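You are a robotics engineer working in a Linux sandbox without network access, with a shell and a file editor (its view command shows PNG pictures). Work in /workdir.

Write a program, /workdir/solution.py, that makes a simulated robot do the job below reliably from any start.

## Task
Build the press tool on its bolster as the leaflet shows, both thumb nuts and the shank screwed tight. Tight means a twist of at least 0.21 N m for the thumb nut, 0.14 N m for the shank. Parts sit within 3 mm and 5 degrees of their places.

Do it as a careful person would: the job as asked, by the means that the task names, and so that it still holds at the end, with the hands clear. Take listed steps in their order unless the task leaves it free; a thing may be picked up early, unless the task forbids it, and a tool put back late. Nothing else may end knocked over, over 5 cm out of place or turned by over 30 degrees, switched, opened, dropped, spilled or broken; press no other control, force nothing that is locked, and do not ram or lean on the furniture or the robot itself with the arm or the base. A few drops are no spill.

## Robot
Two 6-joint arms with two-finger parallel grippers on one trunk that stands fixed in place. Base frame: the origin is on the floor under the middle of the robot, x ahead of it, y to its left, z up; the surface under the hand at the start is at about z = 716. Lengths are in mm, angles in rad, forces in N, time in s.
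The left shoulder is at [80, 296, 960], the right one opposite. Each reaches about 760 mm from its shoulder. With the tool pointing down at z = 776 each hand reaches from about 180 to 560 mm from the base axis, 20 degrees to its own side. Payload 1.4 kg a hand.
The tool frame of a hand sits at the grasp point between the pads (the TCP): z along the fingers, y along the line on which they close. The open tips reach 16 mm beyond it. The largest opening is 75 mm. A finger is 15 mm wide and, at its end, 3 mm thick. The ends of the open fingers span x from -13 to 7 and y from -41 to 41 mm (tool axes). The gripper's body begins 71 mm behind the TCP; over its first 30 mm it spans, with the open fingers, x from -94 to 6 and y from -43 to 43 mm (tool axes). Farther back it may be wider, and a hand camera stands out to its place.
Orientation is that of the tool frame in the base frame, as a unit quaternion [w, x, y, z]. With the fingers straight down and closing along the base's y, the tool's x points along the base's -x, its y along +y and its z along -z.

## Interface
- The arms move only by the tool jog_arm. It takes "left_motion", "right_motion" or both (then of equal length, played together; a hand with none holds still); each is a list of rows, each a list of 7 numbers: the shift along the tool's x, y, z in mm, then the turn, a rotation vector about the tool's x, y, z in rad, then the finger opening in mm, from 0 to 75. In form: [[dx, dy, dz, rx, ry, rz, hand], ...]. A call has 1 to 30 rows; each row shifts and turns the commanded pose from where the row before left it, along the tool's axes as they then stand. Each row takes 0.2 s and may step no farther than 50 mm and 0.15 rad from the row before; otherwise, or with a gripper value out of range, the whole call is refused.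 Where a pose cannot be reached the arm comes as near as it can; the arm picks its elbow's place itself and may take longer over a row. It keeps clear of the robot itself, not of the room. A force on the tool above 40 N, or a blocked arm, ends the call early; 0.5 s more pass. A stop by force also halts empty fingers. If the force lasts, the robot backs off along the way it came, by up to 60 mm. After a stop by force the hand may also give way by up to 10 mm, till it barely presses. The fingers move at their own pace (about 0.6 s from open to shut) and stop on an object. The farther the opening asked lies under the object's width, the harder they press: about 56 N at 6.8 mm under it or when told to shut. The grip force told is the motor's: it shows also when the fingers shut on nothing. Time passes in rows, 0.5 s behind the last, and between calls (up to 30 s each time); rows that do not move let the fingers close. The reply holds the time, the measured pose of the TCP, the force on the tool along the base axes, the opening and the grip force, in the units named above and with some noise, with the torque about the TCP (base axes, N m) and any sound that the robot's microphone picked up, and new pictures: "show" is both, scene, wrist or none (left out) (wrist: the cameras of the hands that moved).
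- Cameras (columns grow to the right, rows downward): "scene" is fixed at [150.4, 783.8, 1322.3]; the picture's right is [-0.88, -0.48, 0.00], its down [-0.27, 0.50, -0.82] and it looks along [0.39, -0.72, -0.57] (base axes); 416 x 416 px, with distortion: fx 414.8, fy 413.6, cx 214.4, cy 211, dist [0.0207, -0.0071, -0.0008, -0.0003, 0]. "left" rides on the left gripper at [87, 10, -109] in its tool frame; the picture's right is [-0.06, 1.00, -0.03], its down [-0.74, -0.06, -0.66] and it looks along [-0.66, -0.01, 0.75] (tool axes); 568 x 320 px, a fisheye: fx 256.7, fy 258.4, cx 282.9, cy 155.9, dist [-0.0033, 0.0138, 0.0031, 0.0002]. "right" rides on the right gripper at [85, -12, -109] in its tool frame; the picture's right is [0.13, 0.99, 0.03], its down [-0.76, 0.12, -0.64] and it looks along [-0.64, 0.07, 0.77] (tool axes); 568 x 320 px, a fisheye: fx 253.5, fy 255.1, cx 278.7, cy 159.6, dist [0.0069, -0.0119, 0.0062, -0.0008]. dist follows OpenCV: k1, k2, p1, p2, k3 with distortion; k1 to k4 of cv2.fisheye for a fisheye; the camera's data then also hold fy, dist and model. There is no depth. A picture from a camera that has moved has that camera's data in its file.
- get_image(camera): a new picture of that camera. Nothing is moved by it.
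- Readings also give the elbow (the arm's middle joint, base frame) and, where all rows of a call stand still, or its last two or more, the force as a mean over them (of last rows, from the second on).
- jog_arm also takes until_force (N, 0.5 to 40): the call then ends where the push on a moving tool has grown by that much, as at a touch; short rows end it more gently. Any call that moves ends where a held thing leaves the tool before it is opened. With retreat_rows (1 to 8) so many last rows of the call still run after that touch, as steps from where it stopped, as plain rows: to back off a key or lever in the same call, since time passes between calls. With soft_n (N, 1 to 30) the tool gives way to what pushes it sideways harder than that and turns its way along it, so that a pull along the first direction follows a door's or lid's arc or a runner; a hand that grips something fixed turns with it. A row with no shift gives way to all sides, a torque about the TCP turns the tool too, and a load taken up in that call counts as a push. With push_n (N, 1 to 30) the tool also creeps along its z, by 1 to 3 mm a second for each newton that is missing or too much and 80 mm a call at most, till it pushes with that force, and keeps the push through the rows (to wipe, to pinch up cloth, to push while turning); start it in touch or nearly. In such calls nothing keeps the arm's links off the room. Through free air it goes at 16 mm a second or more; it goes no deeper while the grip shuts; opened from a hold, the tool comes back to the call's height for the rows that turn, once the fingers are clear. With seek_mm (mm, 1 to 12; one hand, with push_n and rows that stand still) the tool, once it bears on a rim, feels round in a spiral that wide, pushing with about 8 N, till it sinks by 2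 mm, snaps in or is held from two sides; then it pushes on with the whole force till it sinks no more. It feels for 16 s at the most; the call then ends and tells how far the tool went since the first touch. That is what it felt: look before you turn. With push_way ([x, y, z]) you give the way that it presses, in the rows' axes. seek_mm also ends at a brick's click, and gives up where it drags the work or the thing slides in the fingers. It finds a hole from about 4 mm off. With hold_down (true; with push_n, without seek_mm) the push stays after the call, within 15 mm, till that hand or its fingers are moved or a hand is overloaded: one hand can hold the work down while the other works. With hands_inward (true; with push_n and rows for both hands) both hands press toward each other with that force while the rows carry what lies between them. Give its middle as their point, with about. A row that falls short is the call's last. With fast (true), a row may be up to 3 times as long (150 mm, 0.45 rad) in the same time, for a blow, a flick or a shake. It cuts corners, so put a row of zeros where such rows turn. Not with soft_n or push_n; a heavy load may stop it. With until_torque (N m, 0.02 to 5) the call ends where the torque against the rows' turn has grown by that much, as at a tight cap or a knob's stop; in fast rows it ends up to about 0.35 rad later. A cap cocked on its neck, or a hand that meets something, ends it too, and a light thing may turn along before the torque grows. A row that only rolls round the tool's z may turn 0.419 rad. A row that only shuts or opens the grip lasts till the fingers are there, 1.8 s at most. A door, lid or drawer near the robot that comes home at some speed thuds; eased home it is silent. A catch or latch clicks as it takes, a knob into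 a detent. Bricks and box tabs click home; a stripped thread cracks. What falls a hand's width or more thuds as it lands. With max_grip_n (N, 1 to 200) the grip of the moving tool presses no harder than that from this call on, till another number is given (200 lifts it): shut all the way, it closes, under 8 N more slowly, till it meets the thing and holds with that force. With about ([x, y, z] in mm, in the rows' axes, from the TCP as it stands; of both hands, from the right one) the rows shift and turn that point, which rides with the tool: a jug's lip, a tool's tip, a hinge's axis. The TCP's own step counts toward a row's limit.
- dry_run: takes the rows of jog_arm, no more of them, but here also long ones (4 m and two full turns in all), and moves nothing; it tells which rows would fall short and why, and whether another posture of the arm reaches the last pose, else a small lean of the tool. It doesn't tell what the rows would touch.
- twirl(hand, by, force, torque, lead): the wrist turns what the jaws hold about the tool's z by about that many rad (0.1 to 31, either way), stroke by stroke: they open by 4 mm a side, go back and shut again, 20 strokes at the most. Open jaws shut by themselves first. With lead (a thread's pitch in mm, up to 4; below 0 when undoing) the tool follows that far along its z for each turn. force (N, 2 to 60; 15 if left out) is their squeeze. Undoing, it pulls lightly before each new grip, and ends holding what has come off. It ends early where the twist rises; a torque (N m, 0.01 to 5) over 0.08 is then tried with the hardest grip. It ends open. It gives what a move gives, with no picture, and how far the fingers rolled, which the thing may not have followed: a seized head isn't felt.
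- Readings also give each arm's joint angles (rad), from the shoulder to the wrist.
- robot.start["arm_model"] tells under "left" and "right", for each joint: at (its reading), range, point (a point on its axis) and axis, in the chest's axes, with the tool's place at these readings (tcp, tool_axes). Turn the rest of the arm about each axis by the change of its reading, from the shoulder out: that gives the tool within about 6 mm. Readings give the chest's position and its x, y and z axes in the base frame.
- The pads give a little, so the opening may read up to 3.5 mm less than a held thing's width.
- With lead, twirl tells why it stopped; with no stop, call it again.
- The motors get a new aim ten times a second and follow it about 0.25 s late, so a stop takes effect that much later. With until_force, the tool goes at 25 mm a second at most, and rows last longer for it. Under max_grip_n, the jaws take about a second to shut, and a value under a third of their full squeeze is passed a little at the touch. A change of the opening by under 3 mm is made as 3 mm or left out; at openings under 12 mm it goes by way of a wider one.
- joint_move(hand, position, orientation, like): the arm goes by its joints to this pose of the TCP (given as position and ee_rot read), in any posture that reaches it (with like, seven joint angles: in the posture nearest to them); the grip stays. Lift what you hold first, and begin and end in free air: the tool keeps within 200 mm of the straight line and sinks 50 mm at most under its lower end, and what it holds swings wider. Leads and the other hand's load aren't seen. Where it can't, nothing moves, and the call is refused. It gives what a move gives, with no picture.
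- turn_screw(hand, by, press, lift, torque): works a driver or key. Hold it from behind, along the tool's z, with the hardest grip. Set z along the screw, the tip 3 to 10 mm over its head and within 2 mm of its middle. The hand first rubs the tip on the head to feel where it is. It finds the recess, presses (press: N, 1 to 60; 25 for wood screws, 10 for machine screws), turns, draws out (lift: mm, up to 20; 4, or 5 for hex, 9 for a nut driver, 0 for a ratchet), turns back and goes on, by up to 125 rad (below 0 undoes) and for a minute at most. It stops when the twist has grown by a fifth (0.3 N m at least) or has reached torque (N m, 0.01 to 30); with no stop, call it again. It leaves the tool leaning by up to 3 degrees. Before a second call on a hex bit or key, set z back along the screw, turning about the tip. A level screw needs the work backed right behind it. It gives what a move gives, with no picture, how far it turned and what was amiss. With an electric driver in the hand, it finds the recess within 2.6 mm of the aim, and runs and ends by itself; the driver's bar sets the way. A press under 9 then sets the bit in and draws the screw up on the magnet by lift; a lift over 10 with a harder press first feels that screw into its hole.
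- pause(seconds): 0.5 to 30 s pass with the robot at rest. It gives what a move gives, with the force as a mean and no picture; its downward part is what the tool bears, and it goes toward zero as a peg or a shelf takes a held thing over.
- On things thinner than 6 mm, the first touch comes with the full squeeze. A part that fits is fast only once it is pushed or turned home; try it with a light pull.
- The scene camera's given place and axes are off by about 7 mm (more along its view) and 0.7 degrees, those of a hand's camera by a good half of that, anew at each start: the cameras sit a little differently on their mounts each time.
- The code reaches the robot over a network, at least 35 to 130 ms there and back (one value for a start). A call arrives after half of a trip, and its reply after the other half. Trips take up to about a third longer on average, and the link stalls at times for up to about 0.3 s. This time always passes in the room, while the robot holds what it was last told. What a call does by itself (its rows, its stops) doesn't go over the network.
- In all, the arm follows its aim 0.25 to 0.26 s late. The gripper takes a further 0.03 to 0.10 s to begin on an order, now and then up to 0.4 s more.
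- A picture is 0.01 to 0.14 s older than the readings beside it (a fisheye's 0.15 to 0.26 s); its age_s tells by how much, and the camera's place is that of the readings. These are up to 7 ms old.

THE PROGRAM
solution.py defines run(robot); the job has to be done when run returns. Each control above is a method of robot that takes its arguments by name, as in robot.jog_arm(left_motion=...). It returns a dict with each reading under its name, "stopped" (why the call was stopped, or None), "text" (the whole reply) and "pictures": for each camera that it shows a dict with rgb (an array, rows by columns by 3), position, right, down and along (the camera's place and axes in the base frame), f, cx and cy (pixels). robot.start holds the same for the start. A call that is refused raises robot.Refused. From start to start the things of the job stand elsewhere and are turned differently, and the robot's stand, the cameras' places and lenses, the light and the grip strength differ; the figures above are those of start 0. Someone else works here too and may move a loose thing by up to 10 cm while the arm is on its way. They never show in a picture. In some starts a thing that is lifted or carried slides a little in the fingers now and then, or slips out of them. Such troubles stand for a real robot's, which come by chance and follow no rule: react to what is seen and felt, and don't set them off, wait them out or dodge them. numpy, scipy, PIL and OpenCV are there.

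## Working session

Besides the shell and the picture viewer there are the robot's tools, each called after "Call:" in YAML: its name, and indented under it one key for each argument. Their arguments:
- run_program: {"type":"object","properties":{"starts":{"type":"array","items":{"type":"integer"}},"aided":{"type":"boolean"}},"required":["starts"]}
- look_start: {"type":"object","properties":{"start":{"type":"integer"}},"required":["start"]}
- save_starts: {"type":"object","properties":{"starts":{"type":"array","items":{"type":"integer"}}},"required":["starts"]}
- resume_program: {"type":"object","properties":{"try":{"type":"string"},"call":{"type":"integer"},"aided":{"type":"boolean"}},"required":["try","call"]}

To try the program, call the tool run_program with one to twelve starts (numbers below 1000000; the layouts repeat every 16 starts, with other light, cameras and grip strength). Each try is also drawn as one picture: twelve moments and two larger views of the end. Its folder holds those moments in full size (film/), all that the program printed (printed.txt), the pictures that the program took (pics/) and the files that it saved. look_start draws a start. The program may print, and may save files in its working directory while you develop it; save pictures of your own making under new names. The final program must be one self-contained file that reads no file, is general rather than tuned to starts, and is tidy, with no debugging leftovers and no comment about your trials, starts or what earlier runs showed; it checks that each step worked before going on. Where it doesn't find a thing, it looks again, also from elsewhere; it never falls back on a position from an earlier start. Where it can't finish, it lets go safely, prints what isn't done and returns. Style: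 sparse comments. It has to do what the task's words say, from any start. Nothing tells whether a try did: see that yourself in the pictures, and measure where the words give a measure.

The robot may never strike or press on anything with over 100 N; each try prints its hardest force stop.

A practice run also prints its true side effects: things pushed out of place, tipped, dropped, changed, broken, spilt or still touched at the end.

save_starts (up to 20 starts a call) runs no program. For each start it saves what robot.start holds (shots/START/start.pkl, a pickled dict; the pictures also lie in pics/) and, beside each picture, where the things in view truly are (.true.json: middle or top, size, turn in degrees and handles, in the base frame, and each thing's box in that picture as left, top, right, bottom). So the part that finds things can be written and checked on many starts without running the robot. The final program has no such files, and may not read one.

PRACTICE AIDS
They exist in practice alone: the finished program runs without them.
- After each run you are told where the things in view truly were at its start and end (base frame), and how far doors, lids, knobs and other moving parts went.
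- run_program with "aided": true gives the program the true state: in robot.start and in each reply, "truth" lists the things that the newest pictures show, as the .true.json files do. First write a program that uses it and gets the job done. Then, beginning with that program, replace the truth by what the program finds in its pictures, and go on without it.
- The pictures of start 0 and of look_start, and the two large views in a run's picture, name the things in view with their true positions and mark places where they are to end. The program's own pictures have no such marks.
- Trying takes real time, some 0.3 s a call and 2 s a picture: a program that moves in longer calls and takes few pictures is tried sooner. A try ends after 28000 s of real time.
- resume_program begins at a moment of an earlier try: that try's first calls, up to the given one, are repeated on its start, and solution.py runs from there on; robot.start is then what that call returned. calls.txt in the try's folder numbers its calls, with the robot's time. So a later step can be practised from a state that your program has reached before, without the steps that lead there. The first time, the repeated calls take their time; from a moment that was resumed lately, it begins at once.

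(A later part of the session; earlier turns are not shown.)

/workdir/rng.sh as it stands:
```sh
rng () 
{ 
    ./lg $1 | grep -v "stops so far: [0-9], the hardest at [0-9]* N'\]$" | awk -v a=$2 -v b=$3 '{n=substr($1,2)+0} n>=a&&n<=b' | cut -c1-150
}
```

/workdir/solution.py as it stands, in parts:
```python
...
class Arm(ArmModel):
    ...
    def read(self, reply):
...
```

```bash
cd /workdir && cat src/j_screw.py src/k_job.py
```

```text
# ---------------------------------------------------------------- screwing

class Screwing:
    """Turns a part on the thread that it stands on, in strokes of the hand about the part's axis."""

    def __init__(self, bench, arms, part, start, thread):
        self.bench, self.part, self.thread = bench, part, thread
        self.length, self.opening = thread.length * bench.size, part.shape.width + 12
        self.seat = Seat(start.pose @ frame(-self.length * Z), start.body, [self.length + max(start.mouths)])
        self.height = (part.T - self.seat.T)[2, 3]
        sweeps = [(self.sweep(arm, poses), arm, pitch) for arm in arms
                  for pitch, poses in zip(PITCHES, square_grasps(part.shape, self.seat.T)) if 0.15 < pitch < 0.9]
        merits = [len(tools) - 12 * pitch - 99 * (len(tools) < 3) for tools, _, pitch in sweeps]
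        self.tools, self.arm, _ = sweeps[np.argmax(merits)]
        note("SWEEP", len(self.tools), self.arm.side, _)
        if len(self.tools) < 3:
            raise Failure(f"no hand can turn the {part.name}")

    def sweep(self, arm, poses):
        """The longest clockwise run of the tool poses round the part that the arm can go through."""
        free = [arm.leeway(q) > 0.25 and abs(q[5]) < 1.6 and arm.leeway(arm.postures(nudged(T, 50 * Z))) > 0
                and clearance(self.bench, arm, T, self.opening, self.part, self.seat.T) > 1
                for q, T in zip(arm.postures(poses), poses)]
        runs = [list(run) for ok, run in itertools.groupby(range(23, -25, -1), free.__getitem__) if ok]
        return inv(self.seat.T) @ poses[max(runs, key=len, default=[])]

    def pose(self, tool, above=0.0):
        return nudged(self.seat.T, (max(self.height, 0) + above) * Z) @ tool

    def measure(self):
        self.height = height_left(self.bench, self.arm, self.part, self.seat, 0.12)

    def approach(self):
        arm, first = self.arm, self.tools[0]
        make_room(self.bench, arm)
        arm.opening = self.opening
        travel(self.bench, arm, self.pose(first, 40))
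        self.measure()
        arm.reach(self.pose(first, 35), (2.5, 2.5, 5), tries=3, turn=0.1)
        arm.follow(arm.line(self.pose(first, 35), self.pose(first, 2), 6))

    def run_down(self, goal):
        """Screws the part on until it stands that high above its seat, or sits on it."""
        advance, squeeze = self.thread.pitch * self.bench.size * (len(self.tools) - 1) / 24, 12
        self.approach()
        while self.height > goal + advance / 2:
            before, count = self.height, int(min(self.height - goal, 2.7) / advance + 0.5)
            for _ in range(count):
                self.stroke(self.tools, squeeze, 3.0 * (self.height > self.length - 2))
                self.height -= advance
            self.part.put(nudged(self.seat.T, (before + self.height) / 2 * Z))
            self.measure()
            if before - self.height < 0.3 * count * advance:
                if self.height < 2:
                    break
                if squeeze > 30:
                    raise Trouble(f"the {self.part.name} does not take the thread")
                squeeze += 8
                self.stroke(self.tools[::-1], squeeze, 3.0)
        withdraw(self.arm, 40)

    def path(self, tools):
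        """Opens the hand and brings it to the first of these poses; returns the joint angles for all."""
        path = [self.arm.solve(self.pose(tool)) for tool in tools]
        nearest = norm(np.array(path) - self.arm.q).argmin()
        if nearest or self.arm.opening == 0:
            self.arm.opening = self.opening
            self.arm.follow(path[:max(nearest, 1)][::-1], wait=1, fast=True)
            self.arm.sync()
        self.arm.reach(self.pose(tools[0]), (3, 3, 2), tries=3, turn=0.15)
        return path

    def let_go(self):
        arm, gap = self.arm, self.arm.gap
        arm.load = 0.0
        arm.ease()
        self.path(self.tools)
        if gap < self.part.shape.width - 4:
            raise Trouble(f"the fingers missed the {self.part.name}")

    def stroke(self, tools, squeeze, push):
        """One turn of the hand with a light grip, which slips once the part is home."""
        arm, path = self.arm, self.path(tools)
        arm.opening, arm.load = 0, -push
        arm.follow(path[1:], wait=1, fast=True, max_grip_n=squeeze)
        note("STROKE", true_of(arm, self.part), self.height, (path[-1] - arm.q) * 1e3, arm.twist, arm.gap, DEV.last[arm.side + "_finger_force"])
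        self.let_go()

    def twists(self, tools, opening):
        """Turns the hand in small steps and tells the twist that it feels after each."""
        path = self.path(tools)
        self.arm.grip(opening)
        for a, b in zip(path, path[1:]):
            for q in np.linspace(a, b, 4)[1:]:
                self.arm.follow([q])
                yield self.arm.twist

    def tighten(self):
        """Turns with the full grip until the twist is well over the one asked, against that of an empty turn."""
        skip, asked = max(0, len(self.tools) - 5) // 2, self.thread.twist
        self.tools = self.tools[skip:skip + 5]
        self.approach()
        idle, reached = ndimage.median_filter(list(self.twists(self.tools, self.opening)), 3, mode="mirror"), 0.0
        note("IDLE", (idle * 100).round())
        for _ in range(14):
            felt, before = [0.0, 0.0], reached
            for twist, friction in zip(self.twists(self.tools, 0), idle):
                felt.append(twist - friction)
                reached = max(np.mean(felt[-3:]), np.mean(felt[-2:]) - 0.04, felt[-1] - 0.15)
                if reached > asked + 0.13:
                    break
            note("TIGHT", self.part.name, true_of(self.arm, self.part), (np.array(felt[2:]) * 100).round(), self.arm.gap, DEV.last[self.arm.side + "_finger_force"])
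            self.let_go()
            if reached > asked + 0.13 or asked + 0.05 < reached < before + 0.03:
                withdraw(self.arm, 40)
                return
        raise Trouble(f"the {self.part.name} does not get tight")


# ---------------------------------------------------------------- the job

# Tool poses of the left hand for the survey: x, y, z, yaw, tilt, side lean. The right hand mirrors them.
SURVEY = [(250, 420, 165, 0.3, -0.5, 0), (260, 230, 165, -0.2, -0.5, 0.15), (270, 40, 155, -0.1, -0.45, -0.1),
          (390, 0, 155, -1.4, -0.05, 0.1), (470, 70, 155, 0.4, 0, -0.1), (400, 170, 180, -0.4, -0.2, 0),
          (390, 330, 155, 0.9, -0.2, 0.2), (270, 560, 160, 1.0, -0.3, 0), (380, 480, 165, 0, -0.2, -0.1),
          (480, 520, 160, 0.7, 0.2, 0), (510, 400, 155, -0.7, -0.05, 0), (520, 220, 155, 0.1, 0.1, 0.1),
          (470, 50, 160, -0.5, 0.15, 0), (380, 120, 160, 0.8, 0, 0)]

# Rounds of a search: turn of the hand, first and last of the survey's poses, radius searched, evidence asked.
SEARCHES = [(0, 0, 4, 150, 0.32), (0, 4, 10, 280, 0.28), (0, 10, None, np.inf, 0.22), (0.6, 0, None, np.inf, 0.14)]

# The leaflet's steps: the plate that gives the place, places along it, levels of the seat and of the openings,
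# free slide, push, whether to stir, and the thread (length, pitch, twist in N m) that takes it on from there.
Thread = namedtuple("Thread", "length pitch twist")
Step = namedtuple("Step", "name base places level mouths slack force stir thread", defaults=[False, None])
STEPS = [Step("dowel", "bolster", (-DOWEL_X, DOWEL_X), 4, [22], 0, 18),
         Step("die plate", "bolster", (0,), 22, [62], 0, 18),
         Step("spacer", "bolster", (-DOWEL_X, DOWEL_X), 36, [62], 12, 12),
         Step("stripper plate", "bolster", (0,), 46, [62], 0, 18),
         Step("pillar", "bolster", (-PILLAR_X, PILLAR_X), 4, [22], 0, 18),
         Step("spring", "bolster", (-PILLAR_X, PILLAR_X), 22, [104], 20, 6),
         Step("bush", "bolster", (-PILLAR_X, PILLAR_X), 66, [104], 15, 18),
         Step("punch plate", "bolster", (0,), 72, [104, 88], 0, 18),
         Step("thin punch", "punch plate", (-PUNCH_X, PUNCH_X), -24, [14], 0, 12, True),
         Step("thick punch", "punch plate", (0,), -24, [14], 0, 12, True),
         Step("head plate", "punch plate", (0,), 24, [48, 30], 0, 18),
         Step("thumb nut", "punch plate", (-DOWEL_X, DOWEL_X), 43.5, [48], 0, 6, thread=Thread(7.5, 1.25, 0.21)),
         Step("shank", "head plate", (0,), 8, [12], 0, 6, thread=Thread(6, 1.5, 0.14))]


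class Builder:
    def __init__(self, robot):
        self.arms = [Arm(robot, side) for side in ("left", "right")]
        self.arms[0].partner, self.arms[1].partner = self.arms[::-1]
        self.bench, self.stop, self.snags = None, None, 0
        self.tasks = []
        for step in STEPS:
            self.tasks += [("fit", step, x) for x in step.places]
            self.tasks += [("tighten", step, x) for x in step.places[::-1] + step.places[1:] if step.thread]

    @property
    def holder(self):
        return next((arm for arm in self.arms if arm.held), None)

    def survey_poses(self, arm, turn=0.0):
        poses = [frame([x, arm.sign * y, z], tool_axes(arm.sign * yaw + turn, tilt, arm.sign * side))
                 for x, y, z, yaw, tilt, side in SURVEY]
        return [T for T in poses if arm.leeway(arm.postures(T)) > 0.03]

    def survey(self):
        """Calibrates both arms and finds the parts."""
        def visit(arm, T, rest):
            try:
                arm.follow([arm.solve(T)], rest)
            except Trouble:
                arm.sync()

        visit(self.arms[1], self.arms[1].parking, 0)
        shots = []
        for arm in self.arms:
            taken, fingers = [], []
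            for n, T in enumerate(self.survey_poses(arm)):
                arm.opening = 0
                visit(arm, T, 2)
                taken.append((arm.picture(), arm, arm.q, arm.command - arm.q, 0))
                if n in (1, 5):
                    fingers.append((taken[-1][0], 0))
                    for gap in (75, 35):
                        arm.grip(gap)
                        fingers.append((arm.picture(), arm.gap))
            visit(arm, arm.parking, 0)
            arm.fit_mount(fingers)
            shots += [Shot(*state) for state in taken]
        self.bench = Bench(shots)
        for least, any_face in ((0.24, False), (0.2, True)):
            self.bench.find(shots, least, any_face)
        self.search("bolster")
        self.bench.built = self.bench.named("bolster")
        note("SURVEY", self.bench.size, self.bench.missing())
        dump("survey", (self, shots))

    def posts(self, near, turn=0.0):
        """(arm, pose) for the free poses of the survey, those with the best view of a place first."""
        def cost(post):
            arm, spots = post[0], carry(inv(post[1]), near + 50 * spokes(6))
            rays = carry(inv(arm.mount), spots)
            hidden = np.any([solid.hides(arm.mount[:3, 3], spots) for solid in arm.hand(0)], 0)
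            return np.mean(norm(rays) + 400 * (hidden | (abs(rays[:, :2]) > rays[:, 2:] * [1.4, 0.6]).any(1)))

        free = [(arm, T) for arm in self.arms if not arm.held for T in self.survey_poses(arm, turn)
                if clearance(self.bench, arm, T, 0) > 12]
        return sorted(free, key=cost)

    def tour(self, posts):
        shots = []
        for arm, T in sorted(posts, key=lambda post: (post[0].parked, post[0].side)):
            make_room(self.bench, arm)
            arm.opening = 0
            try:
                travel(self.bench, arm, T)
                shots.append(look(self.bench, arm))
            except Trouble:
                arm.sync()
        return shots

    def search(self, name):
        """If such a part is missing, looks for it: near where it was last, then all over, then from other sides."""
        bench, shots = self.bench, []
        near = bench.missed[-1].centre * [1, 1, 0] if bench.missed else 450 * X
        for turn, first, last, radius, least in SEARCHES:
            if name in bench.missing():
                area = norm(CELLS - near) < radius
                shots += self.tour(self.posts(near, turn)[first:last])
                for _, part in bench.candidates(name, [shot.without(bench.parts) for shot in shots], True, area)[:1]:
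                    shots += self.tour(self.posts(part.centre, -0.5)[:3])
                bench.find(shots, least, True, area)
                note("SEARCH", name, near, len(shots), [(p.centre, p.T[2, 2]) for p in bench.named(name)])
                dump("search", (shots, bench))
        if name in bench.missing():
            raise Failure(f"a {name} is nowhere to be seen")

    def shoved(self, group):
        """Looks whether the rack or the bolster was moved with all that it carries, and follows it."""
        before = group[0].T
        shots = self.tour(self.posts(group[0].centre)[:4])
        if self.bench.settle(group, shots, 112) > 0.55 and norm((group[0].T - before)[:3, 3]) > 3:
            return True
        move_all(group, before @ inv(group[0].T))
        return False

    def move(self, part, goal):
        """Moves the part one leg toward its goal, or what is in its way aside."""
        bench = self.bench
        if not self.holder:
            note("PLAN", part.name, part.centre)
            stops = next(filter(None, next_moves(bench, self.arms, part, goal)), None)
            if not stops and self.arms[0].berths != BERTHS:
                for arm in self.arms:
                    arm.berths.update(BERTHS)
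                raise Trouble(f"there is little room round the {part.name}")
            if not stops:
                raise Lost(part) if bench.doubts(part) < 2 else Failure(f"no hand can fetch the {part.name}")
            if isinstance(stops, Drag):
                return drag(bench, *stops)
            self.stop, self.snags = stops[1], 0
            pick(bench, stops[0])
        arm = self.holder
        if self.stop.square:
            onward = arm.held.name == part.name and self.snags < 2
            stops = plan(bench, self.arms, arm.held, goal) if onward else plan_aside(bench, self.arms, arm.held)
            self.stop = stops[1] if stops else self.stop
        Hold(bench, arm).put(self.stop)
        if self.stop.seat is goal:
            height_left(bench, arm, self.stop.part, goal, 0.14)

    def fit(self, step, goal):
        """Works on bringing a part into its seat; True once it has been seen there."""
        bench = self.bench
        self.search(step.name)
        part = min(set(bench.named(step.name)) - set(bench.built), key=lambda p: norm((p.T - goal.T)[:3, 3]))
        if self.holder or not goal.holds(part):
            self.move(part, goal)
            return False
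        if step.thread:
            # One nut alone would tip the head plate, so the first stops just short of it.
            last = all(p in bench.built or p is part for p in bench.named(step.name))
            Screwing(bench, self.arms, part, goal, step.thread).run_down(-0.4 if last else 0.3)
        elif part.shape.round:
            part.put(goal.T)
        bench.built.append(part)
        return True

    def tighten(self, step, goal):
        part = min(self.bench.named(step.name), key=lambda p: norm((p.T - goal.T)[:3, 3]))
        Screwing(self.bench, self.arms, part, goal, step.thread).tighten()
        return True

    def recover(self, setback):
        """Frees the hands after a setback, and sees to a part that has gone astray."""
        bench = self.bench
        self.snags += 1
        for arm in self.arms:
            if not arm.synced:
                arm.send([], 4)
                arm.sync()
            if arm.slipped:
                part, seat = arm.held, self.stop.seat
                part.put(arm.pose @ arm.grasp)
                release(arm, part.shape.width + 9)
                if seat.mouths and norm((part.T - seat.T)[:2, 3]) < 12:
                    height_left(bench, arm, part, seat, 0.2)
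                else:
                    bench.forget(part)
            elif not arm.held and arm.opening == 0 and arm.gap > 3:
                release(arm, arm.gap + 12)
        if isinstance(setback, Lost):
            part = setback.part
            if (bench.loose(part) or not self.shoved(bench.group(part))) and part not in bench.built:
                bench.forget(part)
        if self.holder:
            make_room(bench, self.holder)

    def persist(self, action):
        """Repeats an action until it tells that it is done."""
        setback = None
        for _ in range(14):
            try:
                if setback:
                    self.recover(setback)
                    setback = None
                if action():
                    return
            except (Trouble, ValueError, cv2.error) as trouble:
                note("TROUBLE", trouble, "" if isinstance(trouble, Trouble) else traceback.format_exc())
                print(f"Trying again: {trouble}.")
                setback = trouble
        raise Failure("too many tries came to nothing")

    def build(self):
        while self.tasks:
            action, step, x = self.tasks[0]
            dump("state_" + action + "_" + step.name, self)
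            self.persist(partial(getattr(self, action), step, self.seat(step, x)))
            self.tasks.pop(0)
        dump("state_end", self)

    def seat(self, step, x):
        size, body = self.bench.size, sorted(self.bench.built, key=lambda p: p.name != step.base)
        mouths = [(mouth - step.level) * size for mouth in step.mouths]
        return Seat(frame(np.array([x, 0, step.level]) * size), body, mouths, step.slack, step.force, step.stir)

    def retire(self):
        """Lets go of what is held, on the bench if it can, and takes the hands away."""
        with suppress(Trouble):
            self.recover(None)
            if self.holder:
                stops = self.stop.square and plan_aside(self.bench, self.arms, self.holder.held)
                Hold(self.bench, self.holder).put(stops[1] if stops else self.stop)
        for arm in self.arms * 2:
            with suppress(Trouble):
                if arm.held:
                    release(arm, arm.gap + 12)
                park(self.bench, arm)


def run(robot):
    builder = Builder(robot)
    try:
        builder.survey()
        builder.build()
        print("The press tool is built and screwed tight.")
    except (Failure, Trouble, robot.Refused) as reason:
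        left = dict.fromkeys(f"{action} {step.name}" for action, step, _ in builder.tasks)
        print(f"Stopped: {reason}. Not done: {', '.join(left)}.")
    if builder.bench:
        builder.retire()
```

```bash
cd /workdir && ls -la runs/043_start332 runs/043_start322 runs/043_start320; ls runs/042_start303 | head; ls /tmp | head; cat sm rng.sh
```

```text
runs/043_start320:
total 8
drwxr-xr-x   2 agent agent 4096 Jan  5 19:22 .
drwxr-xr-x 159 agent agent 4096 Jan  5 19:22 ..

runs/043_start322:
total 8
drwxr-xr-x   2 agent agent 4096 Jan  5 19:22 .
drwxr-xr-x 159 agent agent 4096 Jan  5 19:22 ..

runs/043_start332:
total 8
drwxr-xr-x   2 agent agent 4096 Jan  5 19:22 .
drwxr-xr-x 159 agent agent 4096 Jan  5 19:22 ..
a.txt
b.txt
bash_jobs.1000
bash_tool_baa6d5f1-be6c-48b1-9dd2-0fd7b882a944
c0.npy
c1.npy
c10.npy
c11.npy
c12.npy
c13.npy
#!/bin/bash
# summary of a run: sm 011 3 5 ...
r=$1; shift
for s in "$@"; do echo -n "== $s"; ./lg ${r}_start$s/ | grep -E "PECK|SEEN|GRIP|!!|TROUBLE|TIGHT|lower [1-9]" | sed -e 's/ plate//; s/thin punch/thin/; s/thick punch/thick/; s/thumb nut/nut/; s/^\[\([0-9]*\) [0-9]*\]/\1/' | tr -d '[]' | awk -v from=${FROM:-0} '$1>=from{ if ($2=="GRIP") printf "\n%s %s g%.1f",$1,$3,$4; else if ($2=="PECK") printf " P(%s %s %.1f)",$10,$11,$12; else if ($2=="lower") printf " L%d:%s",$3,$6; else if ($2=="SEEN") printf " S%.1f(%s %s %s) m%d/%d e%s",$4,$9,$10,$11,$6,$7,$8; else printf " %s",$0}'; echo; donecat: rng.sh: No such file or directory
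```

```bash
cd /workdir && ls -la; for d in runs/042_start303 runs/042_start290 runs/040_start287 runs/043_start321 runs/038_start242; do echo $d $(ls $d | wc -l); done; ls exp | wc -l; ls exp/cache | head -30; diff -r src src_043 && echo same
```

```text
total 260
drwxr-xr-x  19 agent agent   4096 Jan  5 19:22 .
drwxr-xr-x  22 root  root    4096 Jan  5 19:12 ..
-rw-r--r--   1 agent agent    858 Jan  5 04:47 build.py
drwxr-xr-x   3 agent agent   4096 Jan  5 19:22 exp
-rwxr-xr-x   1 agent agent     51 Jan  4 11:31 lg
drwxr-xr-x   2 agent agent   4096 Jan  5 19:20 pics
drwxr-xr-x 159 agent agent   4096 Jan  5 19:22 runs
drwxr-xr-x  23 agent agent   4096 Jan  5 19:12 shots
-rwxr-xr-x   1 agent agent    600 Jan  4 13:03 sm
-rw-r--r--   1 agent agent 134034 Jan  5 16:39 solution.py
-rwxr-xr-x   1 agent agent     96 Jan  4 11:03 sq
drwxr-xr-x   2 agent agent   4096 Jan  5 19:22 src
drwxr-xr-x   2 agent agent   4096 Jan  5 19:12 src_010
drwxr-xr-x   2 agent agent   4096 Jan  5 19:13 src_030
drwxr-xr-x   2 agent agent   4096 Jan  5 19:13 src_031
drwxr-xr-x   2 agent agent   4096 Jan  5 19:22 src_034
drwxr-xr-x   2 agent agent   4096 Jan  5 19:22 src_035
drwxr-xr-x   2 agent agent   4096 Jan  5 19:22 src_038
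drwxr-xr-x   2 agent agent   4096 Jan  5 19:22 src_039
drwxr-xr-x   2 agent agent   4096 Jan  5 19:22 src_040
drwxr-xr-x   2 agent agent   4096 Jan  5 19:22 src_042
drwxr-xr-x   2 agent agent   4096 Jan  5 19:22 src_043
drwxr-xr-x   2 agent agent   4096 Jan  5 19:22 src_m0
drwxr-xr-x   3 agent agent   4096 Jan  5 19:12 start0
-rw-r--r--   1 agent agent  21004 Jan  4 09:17 truths.txt
runs/042_start303 0
runs/042_start290 0
runs/040_start287 0
runs/043_start321 0
runs/038_start242 0
93
b0.pkl
b1.pkl
b10.pkl
b100.pkl
b102.pkl
b104.pkl
b108.pkl
b109.pkl
b11.pkl
b110.pkl
b111.pkl
b2.pkl
b3.pkl
b4.pkl
b5.pkl
b6.pkl
b7.pkl
b8.pkl
b9.pkl
b96.pkl
b97.pkl
b98.pkl
balls.npy
dims0.pkl
dims6.pkl
dimsb0.pkl
dimsb6.pkl
ft.pkl
hyst.pkl
Only in src: a_geom.py
Only in src: b_view.py
Only in src: c_model.py
Only in src: d_calib.py
Only in src: e_parts.py
Only in src: f_bench.py
Only in src: g_arm.py
Only in src: h_plan.py
Only in src: i_hand.py
Only in src: j_screw.py
Only in src: k_job.py
Only in src: z_dev.py
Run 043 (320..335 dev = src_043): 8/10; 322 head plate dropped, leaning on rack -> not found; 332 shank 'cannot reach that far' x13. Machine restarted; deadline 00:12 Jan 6
```

```bash
cd /workdir; ls -la src; for d in src_0*; do echo $d $(ls $d | wc -l); done; ls exp; ls exp/cache | tail -40; for d in runs/*; do n=$(ls $d | wc -l); [ $n -gt 0 ] && echo -n "$d:$n "; done; echo; du -sh runs; cp solution.py /tmp/solution_043.py; python - <<'E'
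import glob
text = ''.join(open(f).read() for f in sorted(glob.glob('/workdir/src/[a-y]_*.py'))) + '\n\n' + open('/workdir/src/z_dev.py').read()
print(text == open('/workdir/solution.py').read())
E
```

```text
total 156
drwxr-xr-x  2 agent agent  4096 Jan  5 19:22 .
drwxr-xr-x 19 agent agent  4096 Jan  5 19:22 ..
-rw-r--r--  1 agent agent  3653 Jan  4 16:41 a_geom.py
-rw-r--r--  1 agent agent  9881 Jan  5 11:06 b_view.py
-rw-r--r--  1 agent agent 11138 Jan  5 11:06 c_model.py
-rw-r--r--  1 agent agent  9116 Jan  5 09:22 d_calib.py
-rw-r--r--  1 agent agent 12224 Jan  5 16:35 e_parts.py
-rw-r--r--  1 agent agent 15029 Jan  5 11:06 f_bench.py
-rw-r--r--  1 agent agent 10716 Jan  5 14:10 g_arm.py
-rw-r--r--  1 agent agent 19709 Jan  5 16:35 h_plan.py
-rw-r--r--  1 agent agent 20214 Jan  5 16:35 i_hand.py
-rw-r--r--  1 agent agent  6044 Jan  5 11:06 j_screw.py
-rw-r--r--  1 agent agent 12469 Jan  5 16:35 k_job.py
-rw-r--r--  1 agent agent  3839 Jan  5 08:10 z_dev.py
src_010 11
src_030 12
src_031 12
src_034 0
src_035 0
src_038 0
src_039 0
src_040 0
src_042 0
src_043 0
_e.py
a1.py
ba.py
base0.py
base1.py
cache
dims.py
e.py
e1.py
e2.py
e3.py
e30.py
e31.py
e32.py
e33.py
e34.py
e35.py
e36.py
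ed.py
fing.py
fing2.py
fit.py
fit2.py
kin.py
mont.py
o1
o2
off.py
p1.py
par.sh
ratios.py
res.py
st.py
t1.py
t10.py
t11.py
t12.py
t13.py
t14.py
t15.py
t16.py
t17.py
t18.py
t19.py
t2.py
t20.py
t21.py
t22.py
t23.py
t24.py
t25.py
t26.py
t27.py
t3.py
t30.py
t31.py
t32.py
t33.py
t34.py
t35.py
t36.py
t37.py
t38.out
t38.py
t39.out
t39.py
t4.py
t40.py
t41.py
t42.py
t43.py
t44.py
t45.py
t46.py
t47.py
t48.py
t49.py
t5.py
t50.py
t51.py
t52.py
t53.py
t54.py
t55.py
t6.py
t7.py
t8.py
t9.py
v1.py
v2.py
v3.py
vis.py
x.py
b0.pkl
b1.pkl
b10.pkl
b100.pkl
b102.pkl
b104.pkl
b108.pkl
b109.pkl
b11.pkl
b110.pkl
b111.pkl
b2.pkl
b3.pkl
b4.pkl
b5.pkl
b6.pkl
b7.pkl
b8.pkl
b9.pkl
b96.pkl
b97.pkl
b98.pkl
balls.npy
dims0.pkl
dims6.pkl
dimsb0.pkl
dimsb6.pkl
ft.pkl
hyst.pkl
runs/002_start0:5 runs/004_start0:5 runs/004_start1:5 runs/005_start0:6 runs/005_start7:6 runs/006_start0:7 runs/006_start1:7 runs/006_start10:7 runs/006_start11:7 runs/006_start2:7 runs/006_start3:7 runs/006_start4:7 runs/006_start5:7 runs/006_start6:7 runs/006_start7:7 runs/006_start8:7 runs/006_start9:7 runs/007_start13:5 runs/007_start14:5 runs/007_start3:5 runs/007_start7:23 runs/008_start7:6 runs/009_start7:6 runs/010_start10:81 runs/010_start5:47 runs/010_start7:54 runs/011_start10:96 runs/011_start11:76 runs/011_start3:19 runs/011_start5:86 runs/011_start7:51 runs/011_start9:65 runs/012_start7:6 runs/013_start7:6 runs/014_start7:6 runs/015_start7:6 runs/016_start7:6 runs/017_start7:6 runs/018_start3:6 runs/019_start3:16 runs/020_start10:112 runs/020_start11:88 runs/020_start3:22 runs/020_start5:39 runs/020_start7:83 runs/020_start9:99 runs/021_start9:53 runs/022_start9:7 runs/023_start9:93 runs/024_start9:21 runs/025_start9:28 runs/026_start9:14 runs/027_start9:16 runs/028_start9:29 runs/029_start9:28 runs/030_start100:7 runs/030_start102:7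 runs/030_start104:7 runs/030_start108:7 runs/030_start109:7 runs/030_start110:7 runs/030_start111:7 runs/030_start96:7 runs/030_start97:7 runs/030_start98:7 runs/031_start9:70 runs/032_start192:56 runs/032_start193:194 runs/032_start195:187 runs/032_start196:201 runs/032_start197:203 runs/032_start198:88 runs/032_start199:164 runs/032_start200:172 runs/032_start202:175 runs/032_start205:168 runs/032_start206:178 runs/032_start207:99 runs/033_start192:6 runs/033_start198:6 runs/033_start207:6 
3.7G	runs
True
```

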